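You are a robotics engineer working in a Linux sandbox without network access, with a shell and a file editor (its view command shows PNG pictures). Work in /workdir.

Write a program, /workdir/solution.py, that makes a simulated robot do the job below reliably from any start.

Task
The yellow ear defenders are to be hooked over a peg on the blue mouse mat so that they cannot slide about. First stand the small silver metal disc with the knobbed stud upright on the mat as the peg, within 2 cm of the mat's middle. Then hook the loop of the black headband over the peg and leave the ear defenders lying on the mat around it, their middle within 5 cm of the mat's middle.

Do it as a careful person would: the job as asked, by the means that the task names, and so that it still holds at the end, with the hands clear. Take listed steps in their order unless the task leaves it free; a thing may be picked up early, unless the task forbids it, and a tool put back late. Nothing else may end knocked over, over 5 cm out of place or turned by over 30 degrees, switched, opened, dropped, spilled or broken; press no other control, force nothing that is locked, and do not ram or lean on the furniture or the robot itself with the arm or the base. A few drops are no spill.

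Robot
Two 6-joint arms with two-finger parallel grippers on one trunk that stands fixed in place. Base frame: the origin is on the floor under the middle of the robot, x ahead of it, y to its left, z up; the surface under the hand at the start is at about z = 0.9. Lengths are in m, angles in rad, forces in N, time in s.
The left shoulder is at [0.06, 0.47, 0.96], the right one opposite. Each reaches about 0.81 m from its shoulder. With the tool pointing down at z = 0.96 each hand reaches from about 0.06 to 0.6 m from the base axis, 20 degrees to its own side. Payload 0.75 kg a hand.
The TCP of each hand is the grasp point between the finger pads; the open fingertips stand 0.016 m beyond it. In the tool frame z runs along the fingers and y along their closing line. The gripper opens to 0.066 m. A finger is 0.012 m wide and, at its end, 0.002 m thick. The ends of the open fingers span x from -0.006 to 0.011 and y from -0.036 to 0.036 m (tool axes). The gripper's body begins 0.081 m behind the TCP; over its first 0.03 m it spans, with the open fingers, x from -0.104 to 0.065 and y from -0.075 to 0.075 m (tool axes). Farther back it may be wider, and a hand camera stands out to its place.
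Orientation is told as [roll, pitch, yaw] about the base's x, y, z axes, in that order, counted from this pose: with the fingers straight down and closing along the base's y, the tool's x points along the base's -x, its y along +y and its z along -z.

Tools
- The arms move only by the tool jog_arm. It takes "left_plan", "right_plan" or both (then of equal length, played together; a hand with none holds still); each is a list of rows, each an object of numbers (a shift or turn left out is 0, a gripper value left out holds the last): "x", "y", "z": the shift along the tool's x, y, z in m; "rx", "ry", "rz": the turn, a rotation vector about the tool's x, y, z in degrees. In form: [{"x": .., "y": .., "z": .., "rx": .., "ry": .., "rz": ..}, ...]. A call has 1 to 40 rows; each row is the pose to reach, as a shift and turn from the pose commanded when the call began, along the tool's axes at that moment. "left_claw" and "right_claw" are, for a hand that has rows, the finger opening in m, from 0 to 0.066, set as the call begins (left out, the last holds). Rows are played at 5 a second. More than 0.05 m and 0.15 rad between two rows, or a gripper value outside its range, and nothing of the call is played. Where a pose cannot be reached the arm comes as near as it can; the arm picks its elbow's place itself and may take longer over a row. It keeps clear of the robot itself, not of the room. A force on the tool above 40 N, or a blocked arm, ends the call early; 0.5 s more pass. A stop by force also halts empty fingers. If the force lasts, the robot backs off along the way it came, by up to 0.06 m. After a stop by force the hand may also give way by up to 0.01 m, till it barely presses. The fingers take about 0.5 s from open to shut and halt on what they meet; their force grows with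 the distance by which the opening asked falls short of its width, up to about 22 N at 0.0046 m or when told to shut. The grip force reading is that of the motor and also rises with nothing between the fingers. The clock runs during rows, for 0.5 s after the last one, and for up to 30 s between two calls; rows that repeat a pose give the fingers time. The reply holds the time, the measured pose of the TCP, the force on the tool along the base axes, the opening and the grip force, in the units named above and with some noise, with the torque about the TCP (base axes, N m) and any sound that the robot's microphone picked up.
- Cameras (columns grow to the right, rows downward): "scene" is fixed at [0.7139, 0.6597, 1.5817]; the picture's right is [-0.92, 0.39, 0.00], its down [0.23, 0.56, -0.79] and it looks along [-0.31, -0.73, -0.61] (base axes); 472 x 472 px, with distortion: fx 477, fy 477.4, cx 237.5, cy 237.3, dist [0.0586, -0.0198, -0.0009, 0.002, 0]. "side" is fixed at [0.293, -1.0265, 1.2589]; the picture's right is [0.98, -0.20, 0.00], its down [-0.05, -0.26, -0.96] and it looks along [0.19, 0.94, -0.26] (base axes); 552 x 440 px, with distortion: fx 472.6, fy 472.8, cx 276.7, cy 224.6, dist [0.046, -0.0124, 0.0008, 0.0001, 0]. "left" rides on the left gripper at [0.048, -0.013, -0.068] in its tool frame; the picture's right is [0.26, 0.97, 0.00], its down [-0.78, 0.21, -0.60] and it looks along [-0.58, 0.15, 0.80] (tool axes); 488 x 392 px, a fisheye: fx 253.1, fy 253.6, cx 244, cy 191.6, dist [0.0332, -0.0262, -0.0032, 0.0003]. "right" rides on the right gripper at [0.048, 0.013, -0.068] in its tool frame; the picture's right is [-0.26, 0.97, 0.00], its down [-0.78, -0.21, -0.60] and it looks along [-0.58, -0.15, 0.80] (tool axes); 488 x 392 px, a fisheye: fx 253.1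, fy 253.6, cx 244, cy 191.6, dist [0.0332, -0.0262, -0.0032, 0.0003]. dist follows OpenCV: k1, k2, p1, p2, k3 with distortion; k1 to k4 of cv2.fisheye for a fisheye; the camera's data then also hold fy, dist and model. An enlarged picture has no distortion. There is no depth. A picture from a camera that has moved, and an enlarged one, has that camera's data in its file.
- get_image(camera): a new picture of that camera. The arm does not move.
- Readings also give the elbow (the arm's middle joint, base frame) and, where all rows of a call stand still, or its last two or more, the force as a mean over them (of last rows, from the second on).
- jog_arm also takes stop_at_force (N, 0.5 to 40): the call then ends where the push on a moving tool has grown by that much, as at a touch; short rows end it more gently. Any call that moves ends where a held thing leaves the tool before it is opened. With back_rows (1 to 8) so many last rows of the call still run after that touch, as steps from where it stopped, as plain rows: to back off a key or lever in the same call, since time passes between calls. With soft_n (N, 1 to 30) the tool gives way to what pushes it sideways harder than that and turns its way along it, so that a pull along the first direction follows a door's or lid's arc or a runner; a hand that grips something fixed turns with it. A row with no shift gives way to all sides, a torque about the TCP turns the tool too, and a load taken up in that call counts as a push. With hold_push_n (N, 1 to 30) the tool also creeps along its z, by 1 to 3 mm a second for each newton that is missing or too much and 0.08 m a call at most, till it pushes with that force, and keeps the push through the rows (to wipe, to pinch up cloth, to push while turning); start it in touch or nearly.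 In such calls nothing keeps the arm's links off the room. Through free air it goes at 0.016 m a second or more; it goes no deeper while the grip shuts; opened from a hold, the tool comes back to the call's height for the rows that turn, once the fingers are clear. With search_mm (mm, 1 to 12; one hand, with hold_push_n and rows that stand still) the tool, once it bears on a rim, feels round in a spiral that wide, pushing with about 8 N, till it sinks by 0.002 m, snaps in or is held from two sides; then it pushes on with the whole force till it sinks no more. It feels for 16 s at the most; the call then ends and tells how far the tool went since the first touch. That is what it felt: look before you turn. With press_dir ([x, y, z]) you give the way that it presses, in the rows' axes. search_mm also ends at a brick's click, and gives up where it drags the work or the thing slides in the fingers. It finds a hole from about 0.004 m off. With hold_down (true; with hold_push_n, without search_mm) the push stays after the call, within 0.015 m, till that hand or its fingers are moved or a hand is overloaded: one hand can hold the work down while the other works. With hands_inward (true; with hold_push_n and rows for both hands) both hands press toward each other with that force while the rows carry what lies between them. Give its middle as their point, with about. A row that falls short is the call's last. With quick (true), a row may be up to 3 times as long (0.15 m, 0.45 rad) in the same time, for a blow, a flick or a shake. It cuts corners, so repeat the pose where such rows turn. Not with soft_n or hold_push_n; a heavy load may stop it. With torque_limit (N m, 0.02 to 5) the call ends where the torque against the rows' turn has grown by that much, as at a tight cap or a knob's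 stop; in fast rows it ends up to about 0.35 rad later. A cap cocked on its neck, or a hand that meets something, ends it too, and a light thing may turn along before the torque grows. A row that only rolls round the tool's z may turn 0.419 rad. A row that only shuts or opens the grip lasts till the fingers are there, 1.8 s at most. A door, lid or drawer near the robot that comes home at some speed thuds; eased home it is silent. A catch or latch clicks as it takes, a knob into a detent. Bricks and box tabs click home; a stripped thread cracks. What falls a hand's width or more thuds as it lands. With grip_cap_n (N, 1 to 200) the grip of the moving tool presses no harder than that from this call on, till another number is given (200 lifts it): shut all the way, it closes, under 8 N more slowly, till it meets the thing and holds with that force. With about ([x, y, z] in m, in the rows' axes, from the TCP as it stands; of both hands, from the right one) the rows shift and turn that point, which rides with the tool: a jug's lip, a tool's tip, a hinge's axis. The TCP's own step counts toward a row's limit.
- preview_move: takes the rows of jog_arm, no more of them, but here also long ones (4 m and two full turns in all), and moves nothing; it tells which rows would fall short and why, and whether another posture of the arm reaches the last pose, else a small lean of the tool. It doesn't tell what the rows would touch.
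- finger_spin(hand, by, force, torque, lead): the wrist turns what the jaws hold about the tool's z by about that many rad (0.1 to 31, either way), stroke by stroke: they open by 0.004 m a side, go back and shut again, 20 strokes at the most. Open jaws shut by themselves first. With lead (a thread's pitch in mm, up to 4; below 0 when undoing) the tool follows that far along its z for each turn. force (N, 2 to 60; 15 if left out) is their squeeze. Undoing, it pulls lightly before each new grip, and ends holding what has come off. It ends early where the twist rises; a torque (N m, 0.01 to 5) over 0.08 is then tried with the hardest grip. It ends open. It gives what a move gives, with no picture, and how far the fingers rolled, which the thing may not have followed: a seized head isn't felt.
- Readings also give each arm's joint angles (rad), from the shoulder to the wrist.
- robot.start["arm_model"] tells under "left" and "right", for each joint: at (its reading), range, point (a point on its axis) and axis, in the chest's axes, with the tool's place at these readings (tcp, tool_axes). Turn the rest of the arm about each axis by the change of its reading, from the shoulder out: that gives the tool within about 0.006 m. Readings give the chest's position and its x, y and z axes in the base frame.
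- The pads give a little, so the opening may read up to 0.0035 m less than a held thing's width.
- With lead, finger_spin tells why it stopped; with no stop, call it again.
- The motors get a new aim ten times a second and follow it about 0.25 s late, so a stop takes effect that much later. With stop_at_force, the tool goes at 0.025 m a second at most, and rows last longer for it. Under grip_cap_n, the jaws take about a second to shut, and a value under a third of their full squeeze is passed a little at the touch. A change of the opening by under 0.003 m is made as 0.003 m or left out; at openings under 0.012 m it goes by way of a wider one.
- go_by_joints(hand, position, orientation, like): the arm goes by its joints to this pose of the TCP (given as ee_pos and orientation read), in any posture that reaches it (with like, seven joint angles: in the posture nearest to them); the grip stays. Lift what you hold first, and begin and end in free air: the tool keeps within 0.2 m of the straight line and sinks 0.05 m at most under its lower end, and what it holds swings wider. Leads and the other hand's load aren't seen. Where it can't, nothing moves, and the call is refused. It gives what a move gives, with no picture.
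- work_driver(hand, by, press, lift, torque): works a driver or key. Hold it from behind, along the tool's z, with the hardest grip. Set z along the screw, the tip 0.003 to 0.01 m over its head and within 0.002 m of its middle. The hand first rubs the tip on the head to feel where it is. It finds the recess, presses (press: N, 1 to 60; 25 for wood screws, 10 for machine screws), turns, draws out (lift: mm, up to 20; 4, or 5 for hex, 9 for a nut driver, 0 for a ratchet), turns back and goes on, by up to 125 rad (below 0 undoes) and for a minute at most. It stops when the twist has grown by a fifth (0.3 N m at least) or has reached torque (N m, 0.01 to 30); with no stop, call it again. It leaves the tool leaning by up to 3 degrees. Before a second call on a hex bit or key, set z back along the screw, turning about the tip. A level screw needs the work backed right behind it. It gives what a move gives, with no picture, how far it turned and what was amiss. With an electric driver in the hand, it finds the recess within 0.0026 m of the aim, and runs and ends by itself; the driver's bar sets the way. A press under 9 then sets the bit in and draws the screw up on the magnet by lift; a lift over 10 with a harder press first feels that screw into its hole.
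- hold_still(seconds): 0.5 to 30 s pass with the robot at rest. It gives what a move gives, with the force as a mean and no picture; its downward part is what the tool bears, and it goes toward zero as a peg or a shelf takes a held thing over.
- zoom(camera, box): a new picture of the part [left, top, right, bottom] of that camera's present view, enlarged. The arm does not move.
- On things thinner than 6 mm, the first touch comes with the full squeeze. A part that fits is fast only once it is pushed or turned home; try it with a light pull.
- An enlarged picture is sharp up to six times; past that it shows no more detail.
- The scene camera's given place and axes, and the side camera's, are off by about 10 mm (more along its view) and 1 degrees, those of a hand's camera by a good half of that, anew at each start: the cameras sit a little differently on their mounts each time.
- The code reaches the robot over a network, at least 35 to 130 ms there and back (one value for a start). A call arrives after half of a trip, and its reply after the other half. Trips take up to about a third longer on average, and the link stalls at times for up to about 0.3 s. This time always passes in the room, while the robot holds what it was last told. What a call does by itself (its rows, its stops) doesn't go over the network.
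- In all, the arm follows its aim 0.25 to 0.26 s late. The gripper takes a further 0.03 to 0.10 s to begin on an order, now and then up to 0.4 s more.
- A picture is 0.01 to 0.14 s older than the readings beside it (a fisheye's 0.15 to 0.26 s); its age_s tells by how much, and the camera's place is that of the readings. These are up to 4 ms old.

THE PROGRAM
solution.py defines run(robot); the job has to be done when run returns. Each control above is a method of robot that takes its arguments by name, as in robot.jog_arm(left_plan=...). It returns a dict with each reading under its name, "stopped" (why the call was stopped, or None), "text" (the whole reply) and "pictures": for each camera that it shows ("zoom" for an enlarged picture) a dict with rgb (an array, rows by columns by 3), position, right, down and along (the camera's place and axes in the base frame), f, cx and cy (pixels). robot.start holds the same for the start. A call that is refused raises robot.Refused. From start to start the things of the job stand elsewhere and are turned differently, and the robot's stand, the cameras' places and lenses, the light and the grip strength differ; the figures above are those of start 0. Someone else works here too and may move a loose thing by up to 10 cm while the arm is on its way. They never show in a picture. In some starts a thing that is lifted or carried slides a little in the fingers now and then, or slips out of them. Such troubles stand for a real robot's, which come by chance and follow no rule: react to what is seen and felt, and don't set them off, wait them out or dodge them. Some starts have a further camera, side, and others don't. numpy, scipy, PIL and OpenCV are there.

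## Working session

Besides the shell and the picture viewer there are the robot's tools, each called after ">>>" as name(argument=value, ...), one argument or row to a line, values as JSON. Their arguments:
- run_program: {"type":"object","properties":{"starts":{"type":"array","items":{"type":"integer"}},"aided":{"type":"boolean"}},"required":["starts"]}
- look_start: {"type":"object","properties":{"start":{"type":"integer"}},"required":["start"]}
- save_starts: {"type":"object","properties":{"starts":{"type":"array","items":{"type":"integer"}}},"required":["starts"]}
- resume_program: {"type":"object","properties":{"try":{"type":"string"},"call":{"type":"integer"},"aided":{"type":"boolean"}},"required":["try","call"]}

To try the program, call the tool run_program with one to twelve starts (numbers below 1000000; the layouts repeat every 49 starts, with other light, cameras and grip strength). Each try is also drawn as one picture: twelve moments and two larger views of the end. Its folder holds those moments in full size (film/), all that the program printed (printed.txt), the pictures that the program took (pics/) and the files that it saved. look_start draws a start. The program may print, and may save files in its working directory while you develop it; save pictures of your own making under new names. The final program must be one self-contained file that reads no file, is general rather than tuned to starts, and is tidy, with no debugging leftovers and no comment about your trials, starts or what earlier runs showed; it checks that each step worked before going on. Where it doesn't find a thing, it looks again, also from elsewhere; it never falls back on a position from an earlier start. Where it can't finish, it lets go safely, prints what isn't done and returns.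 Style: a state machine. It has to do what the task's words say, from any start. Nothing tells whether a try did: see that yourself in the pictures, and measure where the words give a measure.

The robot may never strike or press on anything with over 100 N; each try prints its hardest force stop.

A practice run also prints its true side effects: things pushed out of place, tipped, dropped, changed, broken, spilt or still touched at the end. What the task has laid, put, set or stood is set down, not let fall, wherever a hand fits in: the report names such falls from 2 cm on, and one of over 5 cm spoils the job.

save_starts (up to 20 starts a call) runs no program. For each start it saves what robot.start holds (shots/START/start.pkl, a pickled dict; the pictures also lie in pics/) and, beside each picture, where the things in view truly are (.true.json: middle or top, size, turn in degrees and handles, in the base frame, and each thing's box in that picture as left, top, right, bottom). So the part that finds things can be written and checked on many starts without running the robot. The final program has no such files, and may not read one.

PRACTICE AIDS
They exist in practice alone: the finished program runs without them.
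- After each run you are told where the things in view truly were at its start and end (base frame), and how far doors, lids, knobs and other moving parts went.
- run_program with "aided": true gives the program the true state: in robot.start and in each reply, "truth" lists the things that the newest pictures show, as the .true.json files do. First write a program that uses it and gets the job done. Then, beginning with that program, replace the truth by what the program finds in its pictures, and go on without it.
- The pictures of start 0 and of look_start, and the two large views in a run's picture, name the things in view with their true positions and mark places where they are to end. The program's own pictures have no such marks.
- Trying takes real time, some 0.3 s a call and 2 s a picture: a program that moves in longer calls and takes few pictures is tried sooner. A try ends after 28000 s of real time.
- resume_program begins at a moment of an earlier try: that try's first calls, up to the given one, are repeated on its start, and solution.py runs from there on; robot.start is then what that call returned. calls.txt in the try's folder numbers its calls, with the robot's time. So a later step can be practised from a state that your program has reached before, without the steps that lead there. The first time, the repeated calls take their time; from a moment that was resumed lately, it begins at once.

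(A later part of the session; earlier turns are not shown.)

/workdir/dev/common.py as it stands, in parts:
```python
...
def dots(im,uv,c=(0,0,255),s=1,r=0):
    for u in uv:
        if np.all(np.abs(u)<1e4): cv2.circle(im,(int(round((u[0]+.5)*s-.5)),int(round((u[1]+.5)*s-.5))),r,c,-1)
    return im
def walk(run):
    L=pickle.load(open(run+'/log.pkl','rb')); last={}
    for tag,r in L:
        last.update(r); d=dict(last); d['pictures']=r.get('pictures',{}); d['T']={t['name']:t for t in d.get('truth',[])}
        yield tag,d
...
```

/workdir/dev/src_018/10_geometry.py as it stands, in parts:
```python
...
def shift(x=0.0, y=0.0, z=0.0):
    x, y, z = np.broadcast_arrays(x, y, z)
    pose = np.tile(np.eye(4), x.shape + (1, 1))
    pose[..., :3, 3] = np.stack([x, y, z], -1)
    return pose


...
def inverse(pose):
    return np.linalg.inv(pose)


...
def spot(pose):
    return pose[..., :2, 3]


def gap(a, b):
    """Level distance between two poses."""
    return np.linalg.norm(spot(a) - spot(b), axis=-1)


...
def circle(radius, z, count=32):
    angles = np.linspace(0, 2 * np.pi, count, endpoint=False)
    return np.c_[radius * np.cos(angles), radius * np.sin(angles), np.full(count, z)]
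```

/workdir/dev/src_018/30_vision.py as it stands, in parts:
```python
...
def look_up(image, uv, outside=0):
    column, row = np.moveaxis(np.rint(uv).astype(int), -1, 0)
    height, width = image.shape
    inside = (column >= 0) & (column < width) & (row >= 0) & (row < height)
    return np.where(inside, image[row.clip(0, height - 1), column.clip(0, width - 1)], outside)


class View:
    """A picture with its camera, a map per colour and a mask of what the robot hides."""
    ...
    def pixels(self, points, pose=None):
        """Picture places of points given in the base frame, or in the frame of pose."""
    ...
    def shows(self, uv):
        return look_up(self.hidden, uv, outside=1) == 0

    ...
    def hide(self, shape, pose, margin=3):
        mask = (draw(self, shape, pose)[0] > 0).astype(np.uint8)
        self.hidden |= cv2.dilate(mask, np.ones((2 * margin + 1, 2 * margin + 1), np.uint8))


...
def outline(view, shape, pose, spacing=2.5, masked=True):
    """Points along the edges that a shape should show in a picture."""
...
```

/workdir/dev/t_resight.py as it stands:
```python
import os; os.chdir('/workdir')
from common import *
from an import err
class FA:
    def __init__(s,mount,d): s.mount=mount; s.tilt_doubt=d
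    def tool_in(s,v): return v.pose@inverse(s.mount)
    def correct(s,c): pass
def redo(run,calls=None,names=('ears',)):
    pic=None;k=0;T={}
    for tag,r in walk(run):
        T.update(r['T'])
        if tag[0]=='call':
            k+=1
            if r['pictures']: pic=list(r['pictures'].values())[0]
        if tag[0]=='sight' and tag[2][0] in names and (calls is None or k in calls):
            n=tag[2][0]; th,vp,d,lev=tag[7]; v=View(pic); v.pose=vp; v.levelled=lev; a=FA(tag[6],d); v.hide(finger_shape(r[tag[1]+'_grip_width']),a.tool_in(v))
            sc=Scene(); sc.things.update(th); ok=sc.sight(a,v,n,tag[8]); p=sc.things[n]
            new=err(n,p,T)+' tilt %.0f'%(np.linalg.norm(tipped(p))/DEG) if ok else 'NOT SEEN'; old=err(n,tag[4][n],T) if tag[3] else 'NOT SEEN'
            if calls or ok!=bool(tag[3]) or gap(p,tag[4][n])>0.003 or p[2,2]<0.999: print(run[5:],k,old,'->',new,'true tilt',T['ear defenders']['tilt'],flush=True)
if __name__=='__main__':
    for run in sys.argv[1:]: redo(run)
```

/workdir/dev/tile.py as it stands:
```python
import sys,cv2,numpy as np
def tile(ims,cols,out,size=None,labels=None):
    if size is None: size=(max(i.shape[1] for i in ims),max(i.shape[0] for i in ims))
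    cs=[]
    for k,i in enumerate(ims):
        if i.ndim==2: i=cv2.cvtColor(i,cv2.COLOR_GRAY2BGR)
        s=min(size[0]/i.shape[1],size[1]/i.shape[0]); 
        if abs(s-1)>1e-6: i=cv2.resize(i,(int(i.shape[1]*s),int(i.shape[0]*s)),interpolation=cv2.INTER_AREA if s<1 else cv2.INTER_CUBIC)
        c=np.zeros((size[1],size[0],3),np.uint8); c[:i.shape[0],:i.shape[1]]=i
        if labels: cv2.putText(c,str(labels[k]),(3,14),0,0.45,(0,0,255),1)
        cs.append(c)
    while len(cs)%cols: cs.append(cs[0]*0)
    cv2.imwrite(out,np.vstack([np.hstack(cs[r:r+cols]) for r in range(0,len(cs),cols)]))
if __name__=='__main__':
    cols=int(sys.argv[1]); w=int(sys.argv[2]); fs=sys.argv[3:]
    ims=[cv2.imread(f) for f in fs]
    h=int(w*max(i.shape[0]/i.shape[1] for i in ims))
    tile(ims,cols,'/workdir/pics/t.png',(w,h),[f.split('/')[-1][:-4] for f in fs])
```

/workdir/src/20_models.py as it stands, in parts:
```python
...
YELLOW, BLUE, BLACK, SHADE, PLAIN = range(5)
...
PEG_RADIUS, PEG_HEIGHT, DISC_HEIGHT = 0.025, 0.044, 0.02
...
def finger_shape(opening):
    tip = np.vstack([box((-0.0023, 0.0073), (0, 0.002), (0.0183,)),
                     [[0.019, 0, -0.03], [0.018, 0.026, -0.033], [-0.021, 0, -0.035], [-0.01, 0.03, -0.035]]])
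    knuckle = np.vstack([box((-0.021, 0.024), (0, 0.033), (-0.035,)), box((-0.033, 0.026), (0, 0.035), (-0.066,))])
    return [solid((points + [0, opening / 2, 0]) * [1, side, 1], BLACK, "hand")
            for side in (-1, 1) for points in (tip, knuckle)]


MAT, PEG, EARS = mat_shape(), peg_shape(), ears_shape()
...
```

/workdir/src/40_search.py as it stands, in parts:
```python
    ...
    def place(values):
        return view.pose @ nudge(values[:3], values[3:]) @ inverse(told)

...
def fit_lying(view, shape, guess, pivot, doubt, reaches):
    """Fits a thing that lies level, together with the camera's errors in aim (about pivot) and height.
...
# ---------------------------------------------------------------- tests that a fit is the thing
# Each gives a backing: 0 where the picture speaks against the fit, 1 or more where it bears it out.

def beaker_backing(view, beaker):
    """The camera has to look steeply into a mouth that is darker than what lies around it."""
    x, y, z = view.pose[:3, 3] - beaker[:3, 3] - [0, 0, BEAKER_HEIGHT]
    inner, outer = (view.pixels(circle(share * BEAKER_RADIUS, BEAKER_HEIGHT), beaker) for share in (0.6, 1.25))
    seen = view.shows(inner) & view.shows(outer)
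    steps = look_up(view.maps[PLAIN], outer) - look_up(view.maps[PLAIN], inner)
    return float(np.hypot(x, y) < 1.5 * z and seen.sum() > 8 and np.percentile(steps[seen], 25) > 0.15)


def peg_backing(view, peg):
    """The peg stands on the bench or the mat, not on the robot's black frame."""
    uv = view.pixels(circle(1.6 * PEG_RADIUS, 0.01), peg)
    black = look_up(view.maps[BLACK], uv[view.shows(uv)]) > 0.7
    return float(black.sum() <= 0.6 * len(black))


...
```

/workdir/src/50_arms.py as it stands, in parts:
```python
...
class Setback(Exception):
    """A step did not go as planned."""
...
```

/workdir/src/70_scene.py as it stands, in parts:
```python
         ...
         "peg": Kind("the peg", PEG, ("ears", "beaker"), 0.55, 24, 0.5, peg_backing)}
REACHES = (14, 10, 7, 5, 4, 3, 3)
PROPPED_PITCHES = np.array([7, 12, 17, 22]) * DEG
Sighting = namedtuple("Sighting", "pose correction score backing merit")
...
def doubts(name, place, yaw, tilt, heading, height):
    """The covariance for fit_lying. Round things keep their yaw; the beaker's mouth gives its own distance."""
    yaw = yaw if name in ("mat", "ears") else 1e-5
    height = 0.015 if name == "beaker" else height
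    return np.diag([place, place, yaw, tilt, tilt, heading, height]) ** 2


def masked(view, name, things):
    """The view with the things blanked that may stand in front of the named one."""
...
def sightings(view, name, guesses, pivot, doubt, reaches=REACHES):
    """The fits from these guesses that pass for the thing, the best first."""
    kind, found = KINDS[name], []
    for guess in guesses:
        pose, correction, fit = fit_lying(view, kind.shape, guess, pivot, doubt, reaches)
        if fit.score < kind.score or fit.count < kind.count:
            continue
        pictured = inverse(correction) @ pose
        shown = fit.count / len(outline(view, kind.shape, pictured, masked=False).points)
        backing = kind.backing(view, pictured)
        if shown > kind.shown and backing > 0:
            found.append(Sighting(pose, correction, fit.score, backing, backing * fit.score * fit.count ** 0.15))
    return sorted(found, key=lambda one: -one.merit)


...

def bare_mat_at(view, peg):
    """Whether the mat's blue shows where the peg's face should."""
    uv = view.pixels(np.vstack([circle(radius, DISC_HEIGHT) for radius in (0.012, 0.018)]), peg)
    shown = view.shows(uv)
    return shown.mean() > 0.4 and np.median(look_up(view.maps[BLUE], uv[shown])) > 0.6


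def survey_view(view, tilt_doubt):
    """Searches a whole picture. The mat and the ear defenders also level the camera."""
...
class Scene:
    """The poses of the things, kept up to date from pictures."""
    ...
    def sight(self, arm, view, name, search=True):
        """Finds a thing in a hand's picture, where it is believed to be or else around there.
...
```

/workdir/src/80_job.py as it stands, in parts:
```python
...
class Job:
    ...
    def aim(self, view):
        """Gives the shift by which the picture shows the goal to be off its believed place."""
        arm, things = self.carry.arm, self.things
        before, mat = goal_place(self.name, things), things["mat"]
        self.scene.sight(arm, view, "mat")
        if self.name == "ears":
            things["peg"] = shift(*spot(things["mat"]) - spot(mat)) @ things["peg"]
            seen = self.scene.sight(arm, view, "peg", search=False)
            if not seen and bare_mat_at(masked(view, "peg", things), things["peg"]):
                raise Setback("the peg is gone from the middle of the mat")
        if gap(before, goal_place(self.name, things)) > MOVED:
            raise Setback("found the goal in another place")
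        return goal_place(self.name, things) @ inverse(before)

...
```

```bash
cd /workdir/dev && cat > mk_pegset.py <<'E'
import os; os.chdir('/workdir')
from common import *
from t_resight import FA
data=[]
for run in sorted(glob.glob('runs/01[1-9]_*')+glob.glob('runs/02*')):
    if not os.path.exists(run+'/log.pkl'): continue
    pic=None;k=0;T={};n=0
    try:
      for tag,r in walk(run):
        T.update(r['T'])
        if tag[0]=='call':
            k+=1
            if r['pictures']: pic=list(r['pictures'].values())[0]
        if tag[0]=='sight' and tag[2][0]=='peg' and len(tag)>8 and 'pull-off dolly' in T:
            th,vp,d,lev=tag[7]
            data.append(dict(run=run[5:],k=k,pic=pic,th=th,vp=vp,d=d,lev=lev,mount=tag[6],w=r[tag[1]+'_grip_width'],search=tag[8],ok=bool(tag[3]),after=tag[4].get('peg'),T=dict(T))); n+=1
    except Exception as e: print(run,'ERR',e)
print(len(data))
pickle.dump(data,open('/tmp/pegset.pkl','wb'))
E
OMP_NUM_THREADS=1 python3 mk_pegset.py; ls -la /tmp/pegset.pkl
cat > t_pegset.py <<'E'
import os; os.chdir('/workdir')
from common import *
from t_resight import FA
data=pickle.load(open('/tmp/pegset.pkl','rb'))
def prep(d):
    v=View(d['pic']); v.pose=d['vp']; v.levelled=d['lev']; a=FA(d['mount'],d['d']); v.hide(finger_shape(d['w']),a.tool_in(v)); return v,a
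if __name__=='__main__':
  rows=[]
  for i,d in enumerate(data):
    v,a=prep(d); th=d['th']; t=d['T']['pull-off dolly']
    guess=d['after'] if d['ok'] else th['peg']
    if np.linalg.norm(spot(guess)-t['centre'][:2])>0.025: continue
    clear=masked(v,'peg',th); camera=(0.006,0.0005,0.002) if d['lev'] else (d['d'],0.005,0.004)
    pose,corr,fit=fit_lying(clear,PEG,guess,a.tool_in(v)[:3,3],doubts('peg',0.012,0.06,*camera),REACHES)
    pict=inverse(corr)@pose
    sh=fit.count/max(1,len(outline(clear,PEG,pict,masked=False).points))
    rows.append((i,fit.score,fit.count,sh,t['centre'][2]>0.924,d['ok'],np.linalg.norm(v.pose[:3,3]-pose[:3,3]),t['tilt']))
  R=np.array(rows,float); pickle.dump(R,open('/tmp/pegrows.pkl','wb'))
  for mat in (0,1):
    for far in (0,1):
        m=(R[:,4]==mat)&((R[:,6]>0.2)==far)&(R[:,3]>0.5)&(R[:,7]<5)
        print('mat',mat,'far',far,m.sum(),np.percentile(R[m,1],[0,1,5,10,25,50]))
  for r in R[(R[:,1]<0.6)|(R[:,5]==0)]: d=data[int(r[0])]; print(d['run'],d['k'],r)
E
OMP_NUM_THREADS=1 python3 t_pegset.py
```

```text
900
-rw-r--r-- 1 agent agent 519177937 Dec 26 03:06 /tmp/pegset.pkl
mat 0 far 0 273 [0.6  0.65 0.71 0.73 0.78 0.85]
mat 0 far 1 143 [0.6  0.61 0.64 0.65 0.7  0.75]
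mat 1 far 0 52 [0.26 0.49 0.74 0.79 0.83 0.88]
mat 1 far 1 224 [0.43 0.45 0.52 0.56 0.62 0.68]
011_start10 58 [9.   0.   0.   0.   1.   0.   0.14 0.  ]
011_start2 63 [20.   0.   0.   0.   1.   0.   0.2  0. ]
011_start2 65 [21.    0.75 89.    0.41  1.    0.    0.16  0.  ]
011_start4 43 [ 31.     0.57 113.     0.98   1.     1.     0.29   0.  ]
011_start4 84 [ 32.     0.56 109.     0.96   1.     1.     0.29   0.  ]
011_start4 99 [33.    0.    0.    0.    1.    0.    0.18  0.  ]
011_start4 101 [34.    0.93 59.    0.28  1.    0.    0.16  0.  ]
011_start5 69 [42.    0.52 35.    0.27  1.    0.    0.24  0.  ]
011_start5 71 [43.    0.77 43.    0.19  1.    0.    0.16  0.  ]
011_start6 70 [51.    0.    0.    0.    1.    0.    0.16  0.  ]
011_start6 72 [52.    0.89 90.    0.46  1.    0.    0.17  0.  ]
011_start7 47 [59.    0.97 20.    0.91  1.    0.    0.17  0.  ]
011_start7 49 [60.    0.93 64.    0.33  1.    0.    0.18  0.  ]
011_start7 57 [ 61.     0.57 112.     0.98   1.     1.     0.28   0.  ]
011_start8 126 [75.    0.    0.    0.    1.    0.    0.23  0.  ]
011_start8 128 [76.    0.94 81.    0.31  1.    0.    0.14  0.  ]
011_start9 68 [83.    0.    0.    0.    1.    0.    0.16  0.  ]
011_start9 70 [84.    0.95 20.    0.12  1.    0.    0.21  0.  ]
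013_start11 67 [91.    0.64 75.    0.32  1.    0.    0.15  0.  ]
013_start11 69 [92.    0.75 38.    0.22  1.    0.    0.15  0.  ]
013_start31 72 [136.     1.    36.     0.14   1.     0.     0.14   0.  ]
013_start31 74 [137.     0.     0.     0.     1.     0.     0.14   0.  ]
013_start34 82 [146.     1.    20.     0.09   1.     0.     0.14   0.  ]
013_start35 70 [154.     0.79  75.     0.45   1.     0.     0.2    0.  ]
013_start35 72 [155.     0.     0.     0.     1.     0.     0.15   0.  ]
013_start5 69 [163.     0.59  68.     0.51   1.     1.     0.23   0.  ]
013_start5 71 [164.     0.91  90.     0.42   1.     0.     0.17   0.  ]
013_start8 138 [181.     1.    38.     0.21   1.     0.     0.15   0.  ]
013_start8 174 [183.     0.79  32.     0.23   1.     0.     0.23   0.  ]
013_start8 176 [184.     0.91  35.     0.15   1.     0.     0.15   0.  ]
014_start12 113 [203.     0.     0.     0.     1.     0.     0.17   0.  ]
014_start13 83 [214.     0.     0.     0.     1.     0.     0.21   0.  ]
014_start15 64 [234.     0.     0.     0.     1.     0.     0.19   0.  ]
014_start16 49 [242.     0.72  31.     0.19   1.     0.     0.21   0.  ]
014_start16 51 [243.     0.99  69.     0.35   1.     0.     0.18   0.  ]
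014_start17 72 [251.    0.    0.    0.    1.    0.    0.2   0. ]
014_start18 55 [261.     0.     0.     0.     1.     0.     0.12   0.  ]
014_start18 57 [262.     1.    53.     0.25   1.     0.     0.16   0.  ]
014_start20 34 [277.     0.58 107.     1.     1.     1.     0.3    0.  ]
014_start20 72 [278.     0.     0.     0.     1.     0.     0.14   0.  ]
014_start20 74 [279.     0.85  46.     0.21   1.     0.     0.17   0.  ]
014_start20 81 [280.     0.52 107.     0.99   1.     0.     0.3    0.  ]
014_start20 83 [281.     0.52  89.     1.     1.     0.     0.36   0.  ]
014_start21 68 [288.     0.     0.     0.     1.     0.     0.16   0.  ]
014_start21 70 [289.     0.96  88.     0.42   1.     0.     0.17   0.  ]
014_start22 67 [300.     0.     0.     0.     1.     0.     0.21   0.  ]
014_start23 34 [308.     0.59 114.     1.     1.     1.     0.29   0.  ]
014_start23 64 [310.     1.    25.     0.13   1.     0.     0.15   0.  ]
014_start23 66 [311.     0.9   76.     0.35   1.     0.     0.15   0.  ]
016_start28 67 [318.     1.    15.     0.08   1.     0.     0.18   0.  ]
016_start28 69 [319.     0.     0.     0.     1.     0.     0.19   0.  ]
016_start38 105 [334.     0.     0.     0.     1.     0.     0.21   0.  ]
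016_start39 81 [346.     0.89  40.     0.3    1.     0.     0.24   0.  ]
016_start39 83 [347.     1.    58.     0.24   1.     0.     0.15   0.  ]
016_start49 106 [364.     0.     0.     0.     1.     0.     0.19   0.  ]
016_start50 53 [373.     0.87  16.     0.1    1.     0.     0.21   0.  ]
016_start51 71 [387.     0.35  60.     0.44   1.     0.     0.24   0.  ]
016_start51 73 [388.     0.95 102.     0.46   1.     0.     0.16   0.  ]
016_start52 47 [395.     0.     0.     0.     1.     0.     0.24   0.  ]
016_start52 49 [396.     0.68  35.     0.17   1.     0.     0.17   0.  ]
016_start53 35 [404.     0.53 106.     1.01   1.     0.     0.31   0.  ]
016_start53 76 [406.     0.     0.     0.     1.     0.     0.17   0.  ]
016_start53 78 [407.     0.81  42.     0.21   1.     0.     0.18   0.  ]
016_start54 73 [417.     0.     0.     0.     1.     0.     0.24   0.  ]
016_start54 75 [418.     0.91 104.     0.42   1.     0.     0.14   0.  ]
016_start55 40 [425.     0.55 107.     0.99   1.     1.     0.29   0.  ]
016_start55 48 [426.     0.55 109.     1.     1.     1.     0.29   0.  ]
016_start55 85 [427.     0.     0.     0.     1.     0.     0.15   0.  ]
016_start55 87 [428.     0.87  78.     0.37   1.     0.     0.17   0.  ]
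016_start55 94 [429.     0.47 106.     0.97   1.     0.     0.3    0.  ]
016_start55 96 [430.     0.55  89.     1.     1.     0.     0.36   0.  ]
016_start55 98 [431.     0.6  132.     1.01   1.     1.     0.25   0.  ]
016_start56 69 [442.     0.89  76.     0.42   1.     0.     0.19   0.  ]
016_start57 115 [455.     0.     0.     0.     1.     0.     0.23   0.  ]
016_start57 117 [456.     0.92 112.     0.47   1.     0.     0.15   0.  ]
017_start61 41 [486.     0.57 105.     0.98   1.     1.     0.3    0.  ]
018_start64 229 [556.     0.36  66.     0.62   1.     0.     0.31  90.  ]
018_start64 231 [557.     0.34  53.     0.6    1.     0.     0.36  90.  ]
018_start64 233 [558.     0.28  52.     0.44   1.     0.     0.27  90.  ]
018_start67 68 [592.     0.26 208.     0.95   1.     0.     0.15   0.  ]
019_start68 76 [601.     0.     0.     0.     1.     0.     0.17   0.  ]
019_start68 78 [602.     0.94  72.     0.34   1.     0.     0.17   0.  ]
019_start68 112 [606.     0.59 110.     1.     1.     1.     0.29   0.  ]
019_start68 145 [611.     0.     0.     0.     1.     0.     0.17   0.  ]
019_start68 147 [612.     0.72  29.     0.13   1.     0.     0.16   0.  ]
019_start69 78 [622.     0.     0.     0.     1.     0.     0.15   0.  ]
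019_start69 80 [623.     0.75  40.     0.22   1.     0.     0.18   0.  ]
019_start69 148 [633.     0.87  21.     0.11   1.     0.     0.18   0.  ]
019_start70 77 [642.     0.     0.     0.     1.     0.     0.17   0.  ]
019_start70 148 [652.     0.     0.     0.     1.     0.     0.18   0.  ]
019_start71 58 [661.     0.     0.     0.     1.     0.     0.22   0.  ]
019_start71 148 [676.     0.59  39.     0.24   1.     0.     0.2    0.  ]
020_start64 71 [688.     0.52 103.     0.95   1.     0.     0.3    0.  ]
020_start64 87 [690.     0.59  99.     0.92   1.     1.     0.31   0.  ]
020_start73 33 [699.     0.59 108.     1.     1.     1.     0.3    0.  ]
020_start73 61 [700.     0.64  49.     0.46   1.     0.     0.3    0.  ]
020_start73 63 [701.     0.65  37.     0.43   1.     0.     0.37   0.  ]
020_start73 65 [702.     0.55 128.     1.     1.     0.     0.26   0.  ]
020_start73 99 [707.     0.43 107.     1.02   1.     0.     0.31   0.  ]
020_start73 101 [708.     0.5   90.     1.     1.     0.     0.36   0.  ]
020_start73 103 [709.     0.57 124.     1.     1.     1.     0.26   0.  ]
020_start73 111 [710.     0.44 103.     1.     1.     0.     0.31   0.  ]
020_start73 113 [711.     0.43  83.     0.98   1.     0.     0.37   0.  ]
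020_start73 115 [712.     0.56 128.     1.     1.     1.     0.26   0.  ]
020_start73 123 [713.     0.47 104.     1.     1.     0.     0.31   0.  ]
020_start73 125 [714.     0.51  84.     1.     1.     0.     0.37   0.  ]
020_start73 127 [715.     0.5  128.     1.     1.     0.     0.26   0.  ]
020_start73 279 [729.     0.55  86.     1.     1.     1.     0.37   0.  ]
020_start74 65 [738.     0.64  47.     0.43   1.     0.     0.29   0.  ]
020_start74 67 [739.     0.53  87.     1.     1.     1.     0.36   0.  ]
020_start74 109 [740.     0.68  62.     0.35   1.     0.     0.18   0.  ]
020_start74 111 [741.     1.    22.     0.11   1.     0.     0.15   0.  ]
020_start76 9 [743.     0.6  113.     0.99   0.     1.     0.3    0.  ]
020_start76 11 [744.     0.6  151.     0.87   0.     1.     0.19   0.  ]
020_start76 95 [752.     0.33  61.     0.27   1.     0.     0.16   0.  ]
020_start78 89 [760.     0.55  86.     0.34   1.     0.     0.15   0.  ]
021_start74 67 [785.     0.54  23.     0.11   1.     0.     0.15   0.  ]
021_start83 38 [801.     0.6  109.     0.99   1.     1.     0.29   0.  ]
021_start83 56 [805.     0.51 113.     1.01   1.     0.     0.29   0.  ]
021_start83 58 [806.     0.59  89.     1.     1.     1.     0.35   0.  ]
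021_start83 115 [808.     0.77  41.     0.38   1.     0.     0.29   0.  ]
021_start83 117 [809.     0.75  33.     0.37   1.     0.     0.35   0.  ]
021_start83 119 [810.     0.88  57.     0.43   1.     0.     0.25   0.  ]
021_start83 225 [822.     0.64  47.     0.43   1.     0.     0.29   0.  ]
021_start83 227 [823.     0.77  37.     0.42   1.     0.     0.35   0.  ]
021_start83 229 [824.     0.64  61.     0.46   1.     0.     0.25   0.  ]
021_start84 34 [851.     0.53 114.     1.     1.     0.     0.28   0.  ]
021_start84 36 [852.     0.54  91.     1.     1.     0.     0.35   0.  ]
021_start84 38 [853.     0.52 139.     1.     1.     0.     0.24   0.  ]
021_start84 174 [865.     0.54  39.     0.36   1.     0.     0.29   0.  ]
021_start84 176 [866.     0.6   33.     0.37   1.     0.     0.35   0.  ]
021_start84 178 [867.     0.55  58.     0.44   1.     0.     0.24   0.  ]
021_start85 99 [898.     0.85 105.     0.44   1.     0.     0.14   0.  ]
```

```bash
cd /workdir/dev && cat > t_standout.py <<'E'
from t_pegset import *
def shares(view,peg):
    face=view.pixels(np.vstack([circle(r,DISC_HEIGHT) for r in (0.012,0.017,0.021)]),peg)
    ring=view.pixels(circle(1.35*PEG_RADIUS,DISC_HEIGHT),peg)
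    face,ring=face[view.shows(face)],ring[view.shows(ring)]
    if len(face)<1 or len(ring)<1: return len(face),len(ring),0,0,0,0
    b=look_up(view.maps[BLUE],face); k=look_up(view.maps[BLACK],face); y=look_up(view.maps[YELLOW],face)
    return len(face),len(ring),(b<0.5).mean(),np.median(k),(y>0.5).mean(),(look_up(view.maps[BLUE],ring)>0.5).mean()
if __name__=='__main__':
  rows=[]
  for i,d in enumerate(data):
    t=d['T']['pull-off dolly']
    if t['centre'][2]<0.924: continue
    v,a=prep(d); th=d['th']
    guess=d['after'] if d['ok'] else th['peg']
    if np.linalg.norm(spot(guess)-t['centre'][:2])>0.025: continue
    clear=masked(v,'peg',th); camera=(0.006,0.0005,0.002) if d['lev'] else (d['d'],0.005,0.004)
    pose,corr,fit=fit_lying(clear,PEG,guess,a.tool_in(v)[:3,3],doubts('peg',0.012,0.06,*camera),REACHES)
    pict=inverse(corr)@pose
    sh=fit.count/max(1,len(outline(clear,PEG,pict,masked=False).points))
    tm=d['T']['mouse mat']['centre']
    rel=np.linalg.norm((spot(pose)-spot(th['mat']))-(np.array(t['centre'][:2])-tm[:2]))*1000
    rel0=np.linalg.norm((spot(th['peg'])-spot(th['mat']))-(np.array(t['centre'][:2])-tm[:2]))*1000
    rows.append((i,fit.score,fit.count,sh,t['tilt'],*shares(clear,pict),rel,rel0,d['search'],d['lev']))
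  R=np.array(rows,float)
  m=(R[:,3]>0.5)&(R[:,4]<5)
  for c,n in zip(range(5,12),'nface nring notblue black yellow ringblue rel'.split()): print(n,np.percentile(R[m,c],[0,1,5,50,95,99,100]))
  print('i score n shown tilt nface nring notblue black yellow ringblue rel rel0 search lev')
  for r in R[((R[:,3]<=0.5)&(R[:,3]>0.2))|((R[:,3]>0.5)&((R[:,7]<0.85)|(R[:,10]<0.75)|(R[:,4]>5)|(R[:,1]<0.5)))]: d=data[int(r[0])]; print(d['run'],d['k'],r)
E
OMP_NUM_THREADS=1 python3 t_standout.py
```

```text
nface [ 0. 39. 63. 96. 96. 96. 96.]
nring [ 8.    9.75 17.   32.   32.   32.   32.  ]
notblue [0.   0.85 0.99 1.   1.   1.   1.  ]
black [0.   0.   0.   0.1  0.54 0.72 0.85]
yellow [0.   0.   0.   0.   0.   0.   0.02]
ringblue [0.   0.64 0.84 1.   1.   1.   1.  ]
rel [ 0.13  0.2   0.37  1.37  5.8  12.94 35.31]
i score n shown tilt nface nring notblue black yellow ringblue rel rel0 search lev
011_start2 65 [21.    0.75 89.    0.41  0.   15.   14.    1.    0.12  0.    1.    6.36  1.61  0.    1.  ]
011_start4 101 [34.    0.93 59.    0.28  0.   16.   15.    1.    0.32  0.    1.    4.21  1.42  0.    1.  ]
011_start5 69 [42.    0.52 35.    0.27  0.   54.   12.    1.    0.63  0.    1.    0.83  1.22  0.    1.  ]
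011_start6 72 [52.    0.89 90.    0.46  0.   51.   11.    1.    0.37  0.    1.    2.62  0.41  0.    1.  ]
011_start7 47 [59.    0.97 20.    0.91  0.    0.    8.    0.    0.    0.    0.    1.63  1.7   0.    1.  ]
011_start7 49 [60.    0.93 64.    0.33  0.   42.   10.    1.    0.34  0.    1.    0.2   1.7   0.    1.  ]
011_start8 128 [76.    0.94 81.    0.31  0.    6.   13.    1.    0.53  0.    1.    0.79  1.6   0.    1.  ]
013_start11 67 [91.    0.64 75.    0.32  0.   35.   13.    1.    0.84  0.    0.77  0.72  1.41  0.    1.  ]
013_start11 69 [92.    0.75 38.    0.22  0.   10.   10.    1.    0.68  0.    1.    1.1   1.41  0.    1.  ]
013_start35 70 [154.     0.79  75.     0.45   0.    38.    14.     1.     0.     0.     1.     1.65   1.06   0.     1.  ]
013_start5 71 [164.     0.91  90.     0.42   0.    18.    15.     1.     0.57   0.     0.93   1.18   2.05   0.     1.  ]
013_start8 138 [181.     1.    38.     0.21   0.    17.     5.     1.     0.39   0.     1.     1.31   2.84   0.     1.  ]
013_start8 174 [183.     0.79  32.     0.23   0.    40.    13.     1.     0.55   0.     0.77   1.41   1.71   0.     1.  ]
014_start16 51 [243.     0.99  69.     0.35   0.    40.    13.     1.     0.     0.     1.     1.31   1.35   0.     1.  ]
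014_start18 57 [262.     1.    53.     0.25   0.    14.    11.     1.     0.13   0.     0.82   2.36   1.46   0.     1.  ]
014_start19 68 [269.     1.    27.     1.     0.     0.     8.     0.     0.     0.     0.     3.42   1.48   0.     1.  ]
014_start20 74 [279.     0.85  46.     0.21   0.     0.    13.     0.     0.     0.     0.     1.22   0.93   0.     1.  ]
014_start21 70 [289.     0.96  88.     0.42   0.    45.    12.     1.     0.18   0.     1.     0.67   1.07   0.     1.  ]
014_start23 66 [311.     0.9   76.     0.35   0.    33.    12.     0.94   0.13   0.     0.83   2.77   1.48   0.     1.  ]
016_start39 81 [346.     0.89  40.     0.3    0.    40.    15.     1.     0.34   0.     0.87   2.54   0.9    0.     1.  ]
016_start39 83 [347.     1.    58.     0.24   0.     0.    10.     0.     0.     0.     0.     1.51   0.9    0.     1.  ]
016_start51 71 [387.     0.35  60.     0.44   0.    65.    21.     0.97   0.59   0.     0.29   1.77   1.2    0.     1.  ]
016_start51 73 [388.     0.95 102.     0.46   0.    16.    16.     1.     0.5    0.     0.94   4.79   1.2    0.     1.  ]
016_start53 78 [407.     0.81  42.     0.21   0.     0.    16.     0.     0.     0.     0.     0.77   1.26   0.     1.  ]
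016_start54 75 [418.     0.91 104.     0.42   0.    17.    15.     1.     0.64   0.     1.     0.41   1.02   0.     1.  ]
016_start55 87 [428.     0.87  78.     0.37   0.    42.    11.     1.     0.4    0.     1.     1.72   1.57   0.     1.  ]
016_start55 94 [429.     0.47 106.     0.97   0.    96.    32.     1.     0.03   0.     1.     0.41   1.36   1.     1.  ]
016_start56 69 [442.     0.89  76.     0.42   0.    55.    11.     1.     0.19   0.     1.     0.66   1.36   0.     1.  ]
016_start57 117 [456.     0.92 112.     0.47   0.    27.    16.     1.     0.6    0.     0.88   1.42   2.29   0.     1.  ]
018_start64 229 [556.     0.36  66.     0.62  90.    74.    20.     0.19   0.     0.     0.35  24.47  22.53   1.     1.  ]
018_start64 231 [557.     0.34  53.     0.6   90.    68.    22.     0.16   0.     0.     0.45  29.15  22.35   1.     1.  ]
018_start64 233 [558.     0.28  52.     0.44  90.    41.    17.     0.32   0.     0.     0.35  29.7   22.58   1.     1.  ]
018_start65 24 [569.     0.72  64.     0.98   8.    64.    19.     1.     0.     0.     0.68   5.55  23.99   1.     1.  ]
018_start65 26 [570.     0.77 107.     0.99   8.    96.    32.     1.     0.     0.     0.47   3.16   5.47   1.     0.  ]
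018_start65 28 [571.     0.77 212.     1.02   8.    96.    32.     1.     0.02   0.     0.53   4.19   2.7    1.     0.  ]
018_start65 30 [572.     0.82 300.     1.01   8.    96.    32.     1.     0.18   0.     0.53   4.05   4.04   0.     0.  ]
018_start65 32 [573.     0.88 374.     0.97   8.    96.    24.     1.     0.32   0.     0.46   2.04   4.05   0.     0.  ]
018_start67 68 [592.     0.26 208.     0.95   0.    96.    25.     0.81   0.     0.     0.92   5.61   1.05   0.     1.  ]
019_start68 78 [602.     0.94  72.     0.34   0.    35.    13.     0.91   0.2    0.     0.85   2.25   1.34   0.     1.  ]
019_start69 80 [623.     0.75  40.     0.22   0.     0.    14.     0.     0.     0.     0.     2.04   1.24   0.     1.  ]
019_start71 148 [676.     0.59  39.     0.24   0.     4.    10.     1.     0.     0.     1.     1.26   1.43   0.     1.  ]
020_start73 61 [700.     0.64  49.     0.46   0.    22.    22.     1.     1.     0.     0.59   8.22   0.84   1.     1.  ]
020_start73 63 [701.     0.65  37.     0.43   0.    20.    23.     1.     1.     0.     0.74   7.59   2.43   1.     1.  ]
020_start73 99 [707.     0.43 107.     1.02   0.    96.    32.     1.     0.55   0.     0.69   1.33   5.76   1.     1.  ]
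020_start73 101 [708.     0.5   90.     1.     0.    96.    32.     1.     0.14   0.     0.5    1.95   5.35   1.     1.  ]
020_start73 111 [710.     0.44 103.     1.     0.    96.    32.     1.     0.79   0.     0.72   6.21   3.25   1.     1.  ]
020_start73 113 [711.     0.43  83.     0.98   0.    96.    32.     1.     0.42   0.     0.72   5.6    4.92   1.     1.  ]
020_start73 123 [713.     0.47 104.     1.     0.    96.    32.     1.     0.71   0.     0.75   5.87   3.57   1.     1.  ]
020_start74 65 [738.     0.64  47.     0.43   0.    44.    21.     1.     0.45   0.     0.86   1.47   2.47   1.     1.  ]
020_start74 109 [740.     0.68  62.     0.35   0.    14.    11.     1.     0.18   0.     1.     3.12   3.12   0.     1.  ]
020_start76 95 [752.     0.33  61.     0.27   0.    26.    12.     0.92   0.39   0.     1.     3.52   2.05   0.     1.  ]
020_start78 89 [760.     0.55  86.     0.34   0.    12.    13.     1.     0.67   0.     0.54  12.99   9.55   0.     1.  ]
021_start83 115 [808.     0.77  41.     0.38   0.    34.    22.     1.     0.59   0.     1.     2.24   3.03   1.     1.  ]
021_start83 117 [809.     0.75  33.     0.37   0.    40.    21.     1.     0.59   0.     1.     1.07   2.25   1.     1.  ]
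021_start83 119 [810.     0.88  57.     0.43   0.    19.    22.     1.     0.6    0.     0.95   1.5    4.92   1.     1.  ]
021_start83 225 [822.     0.64  47.     0.43   0.    29.    22.     1.     0.57   0.     1.     2.67   3.     1.     0.  ]
021_start83 227 [823.     0.77  37.     0.42   0.    40.    21.     1.     0.69   0.     1.     2.     3.     1.     0.  ]
021_start83 229 [824.     0.64  61.     0.46   0.    15.    23.     1.     0.55   0.     0.96   2.26   3.     1.     0.  ]
021_start84 174 [865.     0.54  39.     0.36   0.    28.    21.     1.     0.22   0.     1.     4.94   7.98   1.     1.  ]
021_start84 176 [866.     0.6   33.     0.37   0.    38.    20.     1.     0.84   0.     1.     4.39   5.18   1.     1.  ]
021_start84 178 [867.     0.55  58.     0.44   0.    39.    17.     1.     0.55   0.     1.     3.16   3.45   1.     1.  ]
021_start85 99 [898.     0.85 105.     0.44   0.    40.    16.     1.     0.55   0.     1.     9.28   0.64   0.     1.  ]
```

```bash
cd /workdir && cp -r src dev/src_021 && python3 - <<'E'
import re
def sub(f,a,b):
    s=open(f).read(); assert s.count(a)==1,(f,a,s.count(a)); open(f,'w').write(s.replace(a,b))
sub('src/40_search.py','''# Each gives a backing: 0 where the picture speaks against the fit, 1 or more where it bears it out.
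''','''# Each gives a backing: 0 where the picture speaks against the fit, 1 or more where it bears it out.

DECISIVE = 2.0
PEG_FACE = np.vstack([circle(radius, DISC_HEIGHT) for radius in (0.012, 0.017, 0.021)])


def colour_share(view, colour, points, pose, least=10):
    """The share of the points in view that have a colour; undefined where too few are in view."""
    uv = view.pixels(points, pose)
    values = look_up(view.maps[colour], uv[view.shows(uv)])
    return np.mean(values > 0.6) if len(values) >= least else np.nan

''')
sub('src/40_search.py','''    """The peg stands on the bench or the mat, not on the robot's black frame."""
    uv = view.pixels(circle(1.6 * PEG_RADIUS, 0.01), peg)
    black = look_up(view.maps[BLACK], uv[view.shows(uv)]) > 0.7
    return float(black.sum() <= 0.6 * len(black))
''','''    """The peg does not stand on the robot's black frame. On the mat it mirrors the blue, but its face stands out."""
    if colour_share(view, BLACK, circle(1.6 * PEG_RADIUS, 0.01), peg) > 0.6:
        return 0.0
    grey = colour_share(view, BLUE, PEG_FACE, peg) + colour_share(view, YELLOW, PEG_FACE, peg) < 0.15
    ringed = colour_share(view, BLUE, circle(1.35 * PEG_RADIUS, DISC_HEIGHT), peg) > 0.65
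    return DECISIVE if grey and ringed else 1.0
''')
sub('src/70_scene.py','''        if fit.score < kind.score or fit.count < kind.count:
            continue
        pictured = inverse(correction) @ pose
        shown = fit.count / len(outline(view, kind.shape, pictured, masked=False).points)
        backing = kind.backing(view, pictured)
        if shown > kind.shown and backing > 0:
            found.append(Sighting(pose, correction, fit.score, backing, backing * fit.score * fit.count ** 0.15))
''','''        if fit.score + CREDIT < kind.score or fit.count < kind.count:
            continue
        pictured = inverse(correction) @ pose
        shown = fit.count / len(outline(view, kind.shape, pictured, masked=False).points)
        backing = kind.backing(view, pictured)
        score, shown = np.add([fit.score, shown], CREDIT * (backing >= DECISIVE))
        if score >= kind.score and shown > kind.shown and backing > 0:
            found.append(Sighting(pose, correction, score, backing, backing * score * fit.count ** 0.15))
''')
sub('src/70_scene.py','''REACHES = (14, 10, 7, 5, 4, 3, 3)
''','''# The share of missing edges that a decisive backing makes up for.
CREDIT = 0.2
REACHES = (14, 10, 7, 5, 4, 3, 3)
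''')
sub('src/70_scene.py','''def bare_mat_at(view, peg):
    """Whether the mat's blue shows where the peg's face should."""
    uv = view.pixels(np.vstack([circle(radius, DISC_HEIGHT) for radius in (0.012, 0.018)]), peg)
    shown = view.shows(uv)
    return shown.mean() > 0.4 and np.median(look_up(view.maps[BLUE], uv[shown])) > 0.6


''','')
sub('src/80_job.py','''            things["peg"] = shift(*spot(things["mat"]) - spot(mat)) @ things["peg"]
            seen = self.scene.sight(arm, view, "peg", search=False)
            if not seen and bare_mat_at(masked(view, "peg", things), things["peg"]):
                raise Setback("the peg is gone from the middle of the mat")
''','''            things["peg"] = peg = shift(*spot(things["mat"]) - spot(mat)) @ things["peg"]
            seen = self.scene.sight(arm, view, "peg", search=False)
            if not seen and colour_share(masked(view, "peg", things), BLUE, PEG_FACE, peg, least=40) > 0.5:
                raise Setback("the peg is gone from the middle of the mat")
            if gap(peg, things["peg"]) < 0.01:
                things["peg"] = peg
''')
sub('src/80_job.py','''        """Gives the shift by which the picture shows the goal to be off its believed place."""
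''','''        """Gives the shift by which the picture shows the goal to be off its believed place.

        The peg is partly hidden by now, so it is placed by the mat's edges unless it has clearly moved.
        """
''')
E
cd dev && cat > t_pegreplay.py <<'E'
from t_pegset import *
part=int(sys.argv[1]); n=0;c={}
for i,d in enumerate(data):
    if i%2!=part: continue
    v,a=prep(d); t=d['T']['pull-off dolly']
    sc=Scene(); sc.things.update(d['th']); ok=sc.sight(a,v,'peg',d['search']); p=sc.things['peg']
    e=np.linalg.norm(spot(p)-t['centre'][:2])*1000; e0=np.linalg.norm(spot(d['after'])-t['centre'][:2])*1000
    key=(d['ok'],ok); c[key]=c.get(key,0)+1
    bare=(not ok) and not d['search'] and t['centre'][2]>0.924 and colour_share(masked(v,'peg',d['th']),BLUE,PEG_FACE,d['th']['peg'],40)>0.5
    if (ok!=d['ok'] and (d['search'] or not ok)) or (ok and e>22) or (ok and d['ok'] and gap(p,d['after'])>0.003) or bare: print(d['run'],d['k'],'search',d['search'],d['ok'],'%.0f'%e0,'->',ok,'%.0f'%e,'tilt',t['tilt'],'BARE' if bare else '',flush=True)
print(c)
E
export OMP_NUM_THREADS=1; (python3 t_pegreplay.py 0 > /tmp/a0 2>&1 &  python3 t_pegreplay.py 1 > /tmp/a1 2>&1; wait); sort /tmp/a0 /tmp/a1
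```

```text
011_start8 10 search True True 9 -> True 5 tilt 0 
011_start8 24 search True True 3 -> True 5 tilt 0 
014_start20 81 search True False 6 -> True 7 tilt 0 
014_start20 83 search True False 6 -> True 9 tilt 0 
016_start53 35 search True False 3 -> True 5 tilt 0 
016_start54 17 search True True 31 -> True 31 tilt 0 
016_start55 94 search True False 5 -> True 5 tilt 0 
016_start55 96 search True False 5 -> True 6 tilt 0 
017_start63 37 search True True 5 -> True 4 tilt 0 
018_start64 132 search False False 47 -> False 47 tilt 90 BARE
018_start65 44 search True True 30 -> True 30 tilt 0 
018_start65 46 search True True 30 -> True 30 tilt 0 
020_start64 71 search True False 8 -> True 6 tilt 0 
020_start73 101 search True False 4 -> True 9 tilt 0 
020_start73 111 search True False 3 -> True 10 tilt 0 
020_start73 113 search True False 3 -> True 10 tilt 0 
020_start73 123 search True False 3 -> True 10 tilt 0 
020_start73 125 search True False 3 -> True 9 tilt 0 
020_start73 127 search True False 3 -> True 2 tilt 0 
020_start73 147 search True False 114 -> True 11 tilt 0 
020_start73 149 search True False 114 -> True 3 tilt 0 
020_start73 206 search True False 28 -> True 10 tilt 0 
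020_start73 208 search True False 28 -> True 11 tilt 0 
020_start73 210 search True False 28 -> True 3 tilt 0 
020_start73 277 search True False 28 -> True 10 tilt 0 
020_start73 63 search True False 4 -> True 11 tilt 0 
020_start73 65 search True False 4 -> True 3 tilt 0 
020_start73 99 search True False 4 -> True 10 tilt 0 
020_start74 65 search True False 7 -> True 7 tilt 0 
020_start82 41 search True True 320 -> False 201 tilt 0 
021_start83 115 search True False 7 -> True 6 tilt 0 
021_start83 117 search True False 7 -> True 6 tilt 0 
021_start83 119 search True False 7 -> True 3 tilt 0 
021_start83 167 search True False 153 -> True 7 tilt 0 
021_start83 221 search True True 75 -> True 75 tilt 0 
021_start83 225 search True False 5 -> True 4 tilt 0 
021_start83 227 search True False 5 -> True 4 tilt 0 
021_start83 229 search True False 5 -> True 4 tilt 0 
021_start83 347 search True False 148 -> True 7 tilt 0 
021_start83 349 search True False 148 -> True 7 tilt 0 
021_start83 56 search True False 6 -> True 3 tilt 0 
021_start84 174 search True False 8 -> True 11 tilt 0 
021_start84 176 search True False 8 -> True 7 tilt 0 
021_start84 178 search True False 8 -> True 7 tilt 0 
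021_start84 191 search True False 118 -> True 7 tilt 0 
021_start84 193 search True False 118 -> True 10 tilt 0 
021_start84 195 search True False 118 -> True 8 tilt 0 
021_start84 203 search True False 52 -> True 9 tilt 0 
021_start84 205 search True False 52 -> True 8 tilt 0 
021_start84 207 search True False 52 -> True 7 tilt 0 
021_start84 215 search True False 48 -> True 9 tilt 0 
021_start84 217 search True False 48 -> True 10 tilt 0 
021_start84 219 search True False 48 -> True 7 tilt 0 
021_start84 266 search True False 122 -> True 8 tilt 0 
021_start84 268 search True False 122 -> True 7 tilt 0 
021_start84 270 search True False 122 -> True 7 tilt 0 
021_start84 322 search True False 76 -> True 8 tilt 0 
021_start84 324 search True False 76 -> True 10 tilt 0 
021_start84 326 search True False 76 -> True 7 tilt 0 
021_start84 34 search True False 8 -> True 7 tilt 0 
021_start84 36 search True False 8 -> True 8 tilt 0 
021_start84 38 search True False 8 -> True 6 tilt 0 
{(True, True): 335, (False, False): 72, (False, True): 42, (True, False): 1}
{(True, True): 346, (False, False): 76, (False, True): 28}
```

```bash
cd /workdir/dev && cat t_sv.py t_sv2.py; cat > t_x.py <<'E'
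from t_pegset import *
ims=[];lab=[]
for d in data:
    if (d['run'],d['k']) in [('016_start54',17),('018_start65',44),('021_start83',221),('021_start83',115),('021_start84',174),('020_start73',111)]:
        v,a=prep(d); sc=Scene(); sc.things.update(d['th']); ok=sc.sight(a,v,'peg',d['search']); p=sc.things['peg']
        im=bgr(d['pic']); dots(im,v.pixels(outline(v,PEG,p,5).points,p),(0,255,0),r=1); ims.append(im); lab.append(d['run']+' %d'%d['k'])
tile(ims,3,'pics/t.png',labels=lab)
E
OMP_NUM_THREADS=1 python3 t_x.py
```

```text
from an import *
for i in range(int(sys.argv[1]),int(sys.argv[2])):
    s,T=shot(i); arms=[Arm(None,s,h) for h in SHOULDERS]; line='%2d'%i
    for c in ('scene','side'):
        if c not in s['pictures']: continue
        v=View(s['pictures'][c])
        for a in arms: v.hide(a.shape(),shift())
        f=survey_view(v,0.02); line+=' |'+c[:2]
        for n in KINDS:
            if n not in f: line+=' '+n[0]+'-'+('' if n!='beaker' or NM[n] in T else '?'); continue
            d=gap(f[n][0].pose,tpose(T[NM[n]])) if NM[n] in T else -1
            line+=' %s%.0f/%.2f%s'%(n[0],d*1000,f[n][0].score,'!!' if d>0.06 else '')
    print(line,flush=True)
from an import *
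run=sys.argv[1]; L=pickle.load(open(run+'/log.pkl','rb')); s=L[0][1]; T={t['name']:t for t in s['truth']}
arms=[Arm(None,dict(s),h) for h in SHOULDERS]; ims=[]
def show(v,pic,c):
    f=survey_view(v,0.02 if c=='scene' else 0.07); im=bgr(pic)
    for n,ones in f.items():
        for o in ones:
            print(c,n,np.round(spot(o.pose),3),'score %.2f'%o.score,err(n,o.pose,T)); e=outline(v,SHAPES[n],o.pose,4); dots(im,v.pixels(e.points,o.pose),(0,255,0))
    im[v.hidden>0]//=2; ims.append(im)
v=View(s['pictures']['scene'])
for a in arms: v.hide(a.shape(),shift())
show(v,s['pictures']['scene'],'scene')
class R:
    def get_image(self,camera): return self.r
k=0
for tag,r in walk(run):
    if tag[0]=='state' and tag[1]=='inspect': break
    if tag[0]=='call' and r['pictures']:
        c=tag[2]['camera']
        if c in SHOULDERS:
            rb=R(); rb.r=r; a=Arm(rb,dict(r),c); show(a.take_view(),r['pictures'][c],c)
tile(ims,3,'pics/t.png')
```

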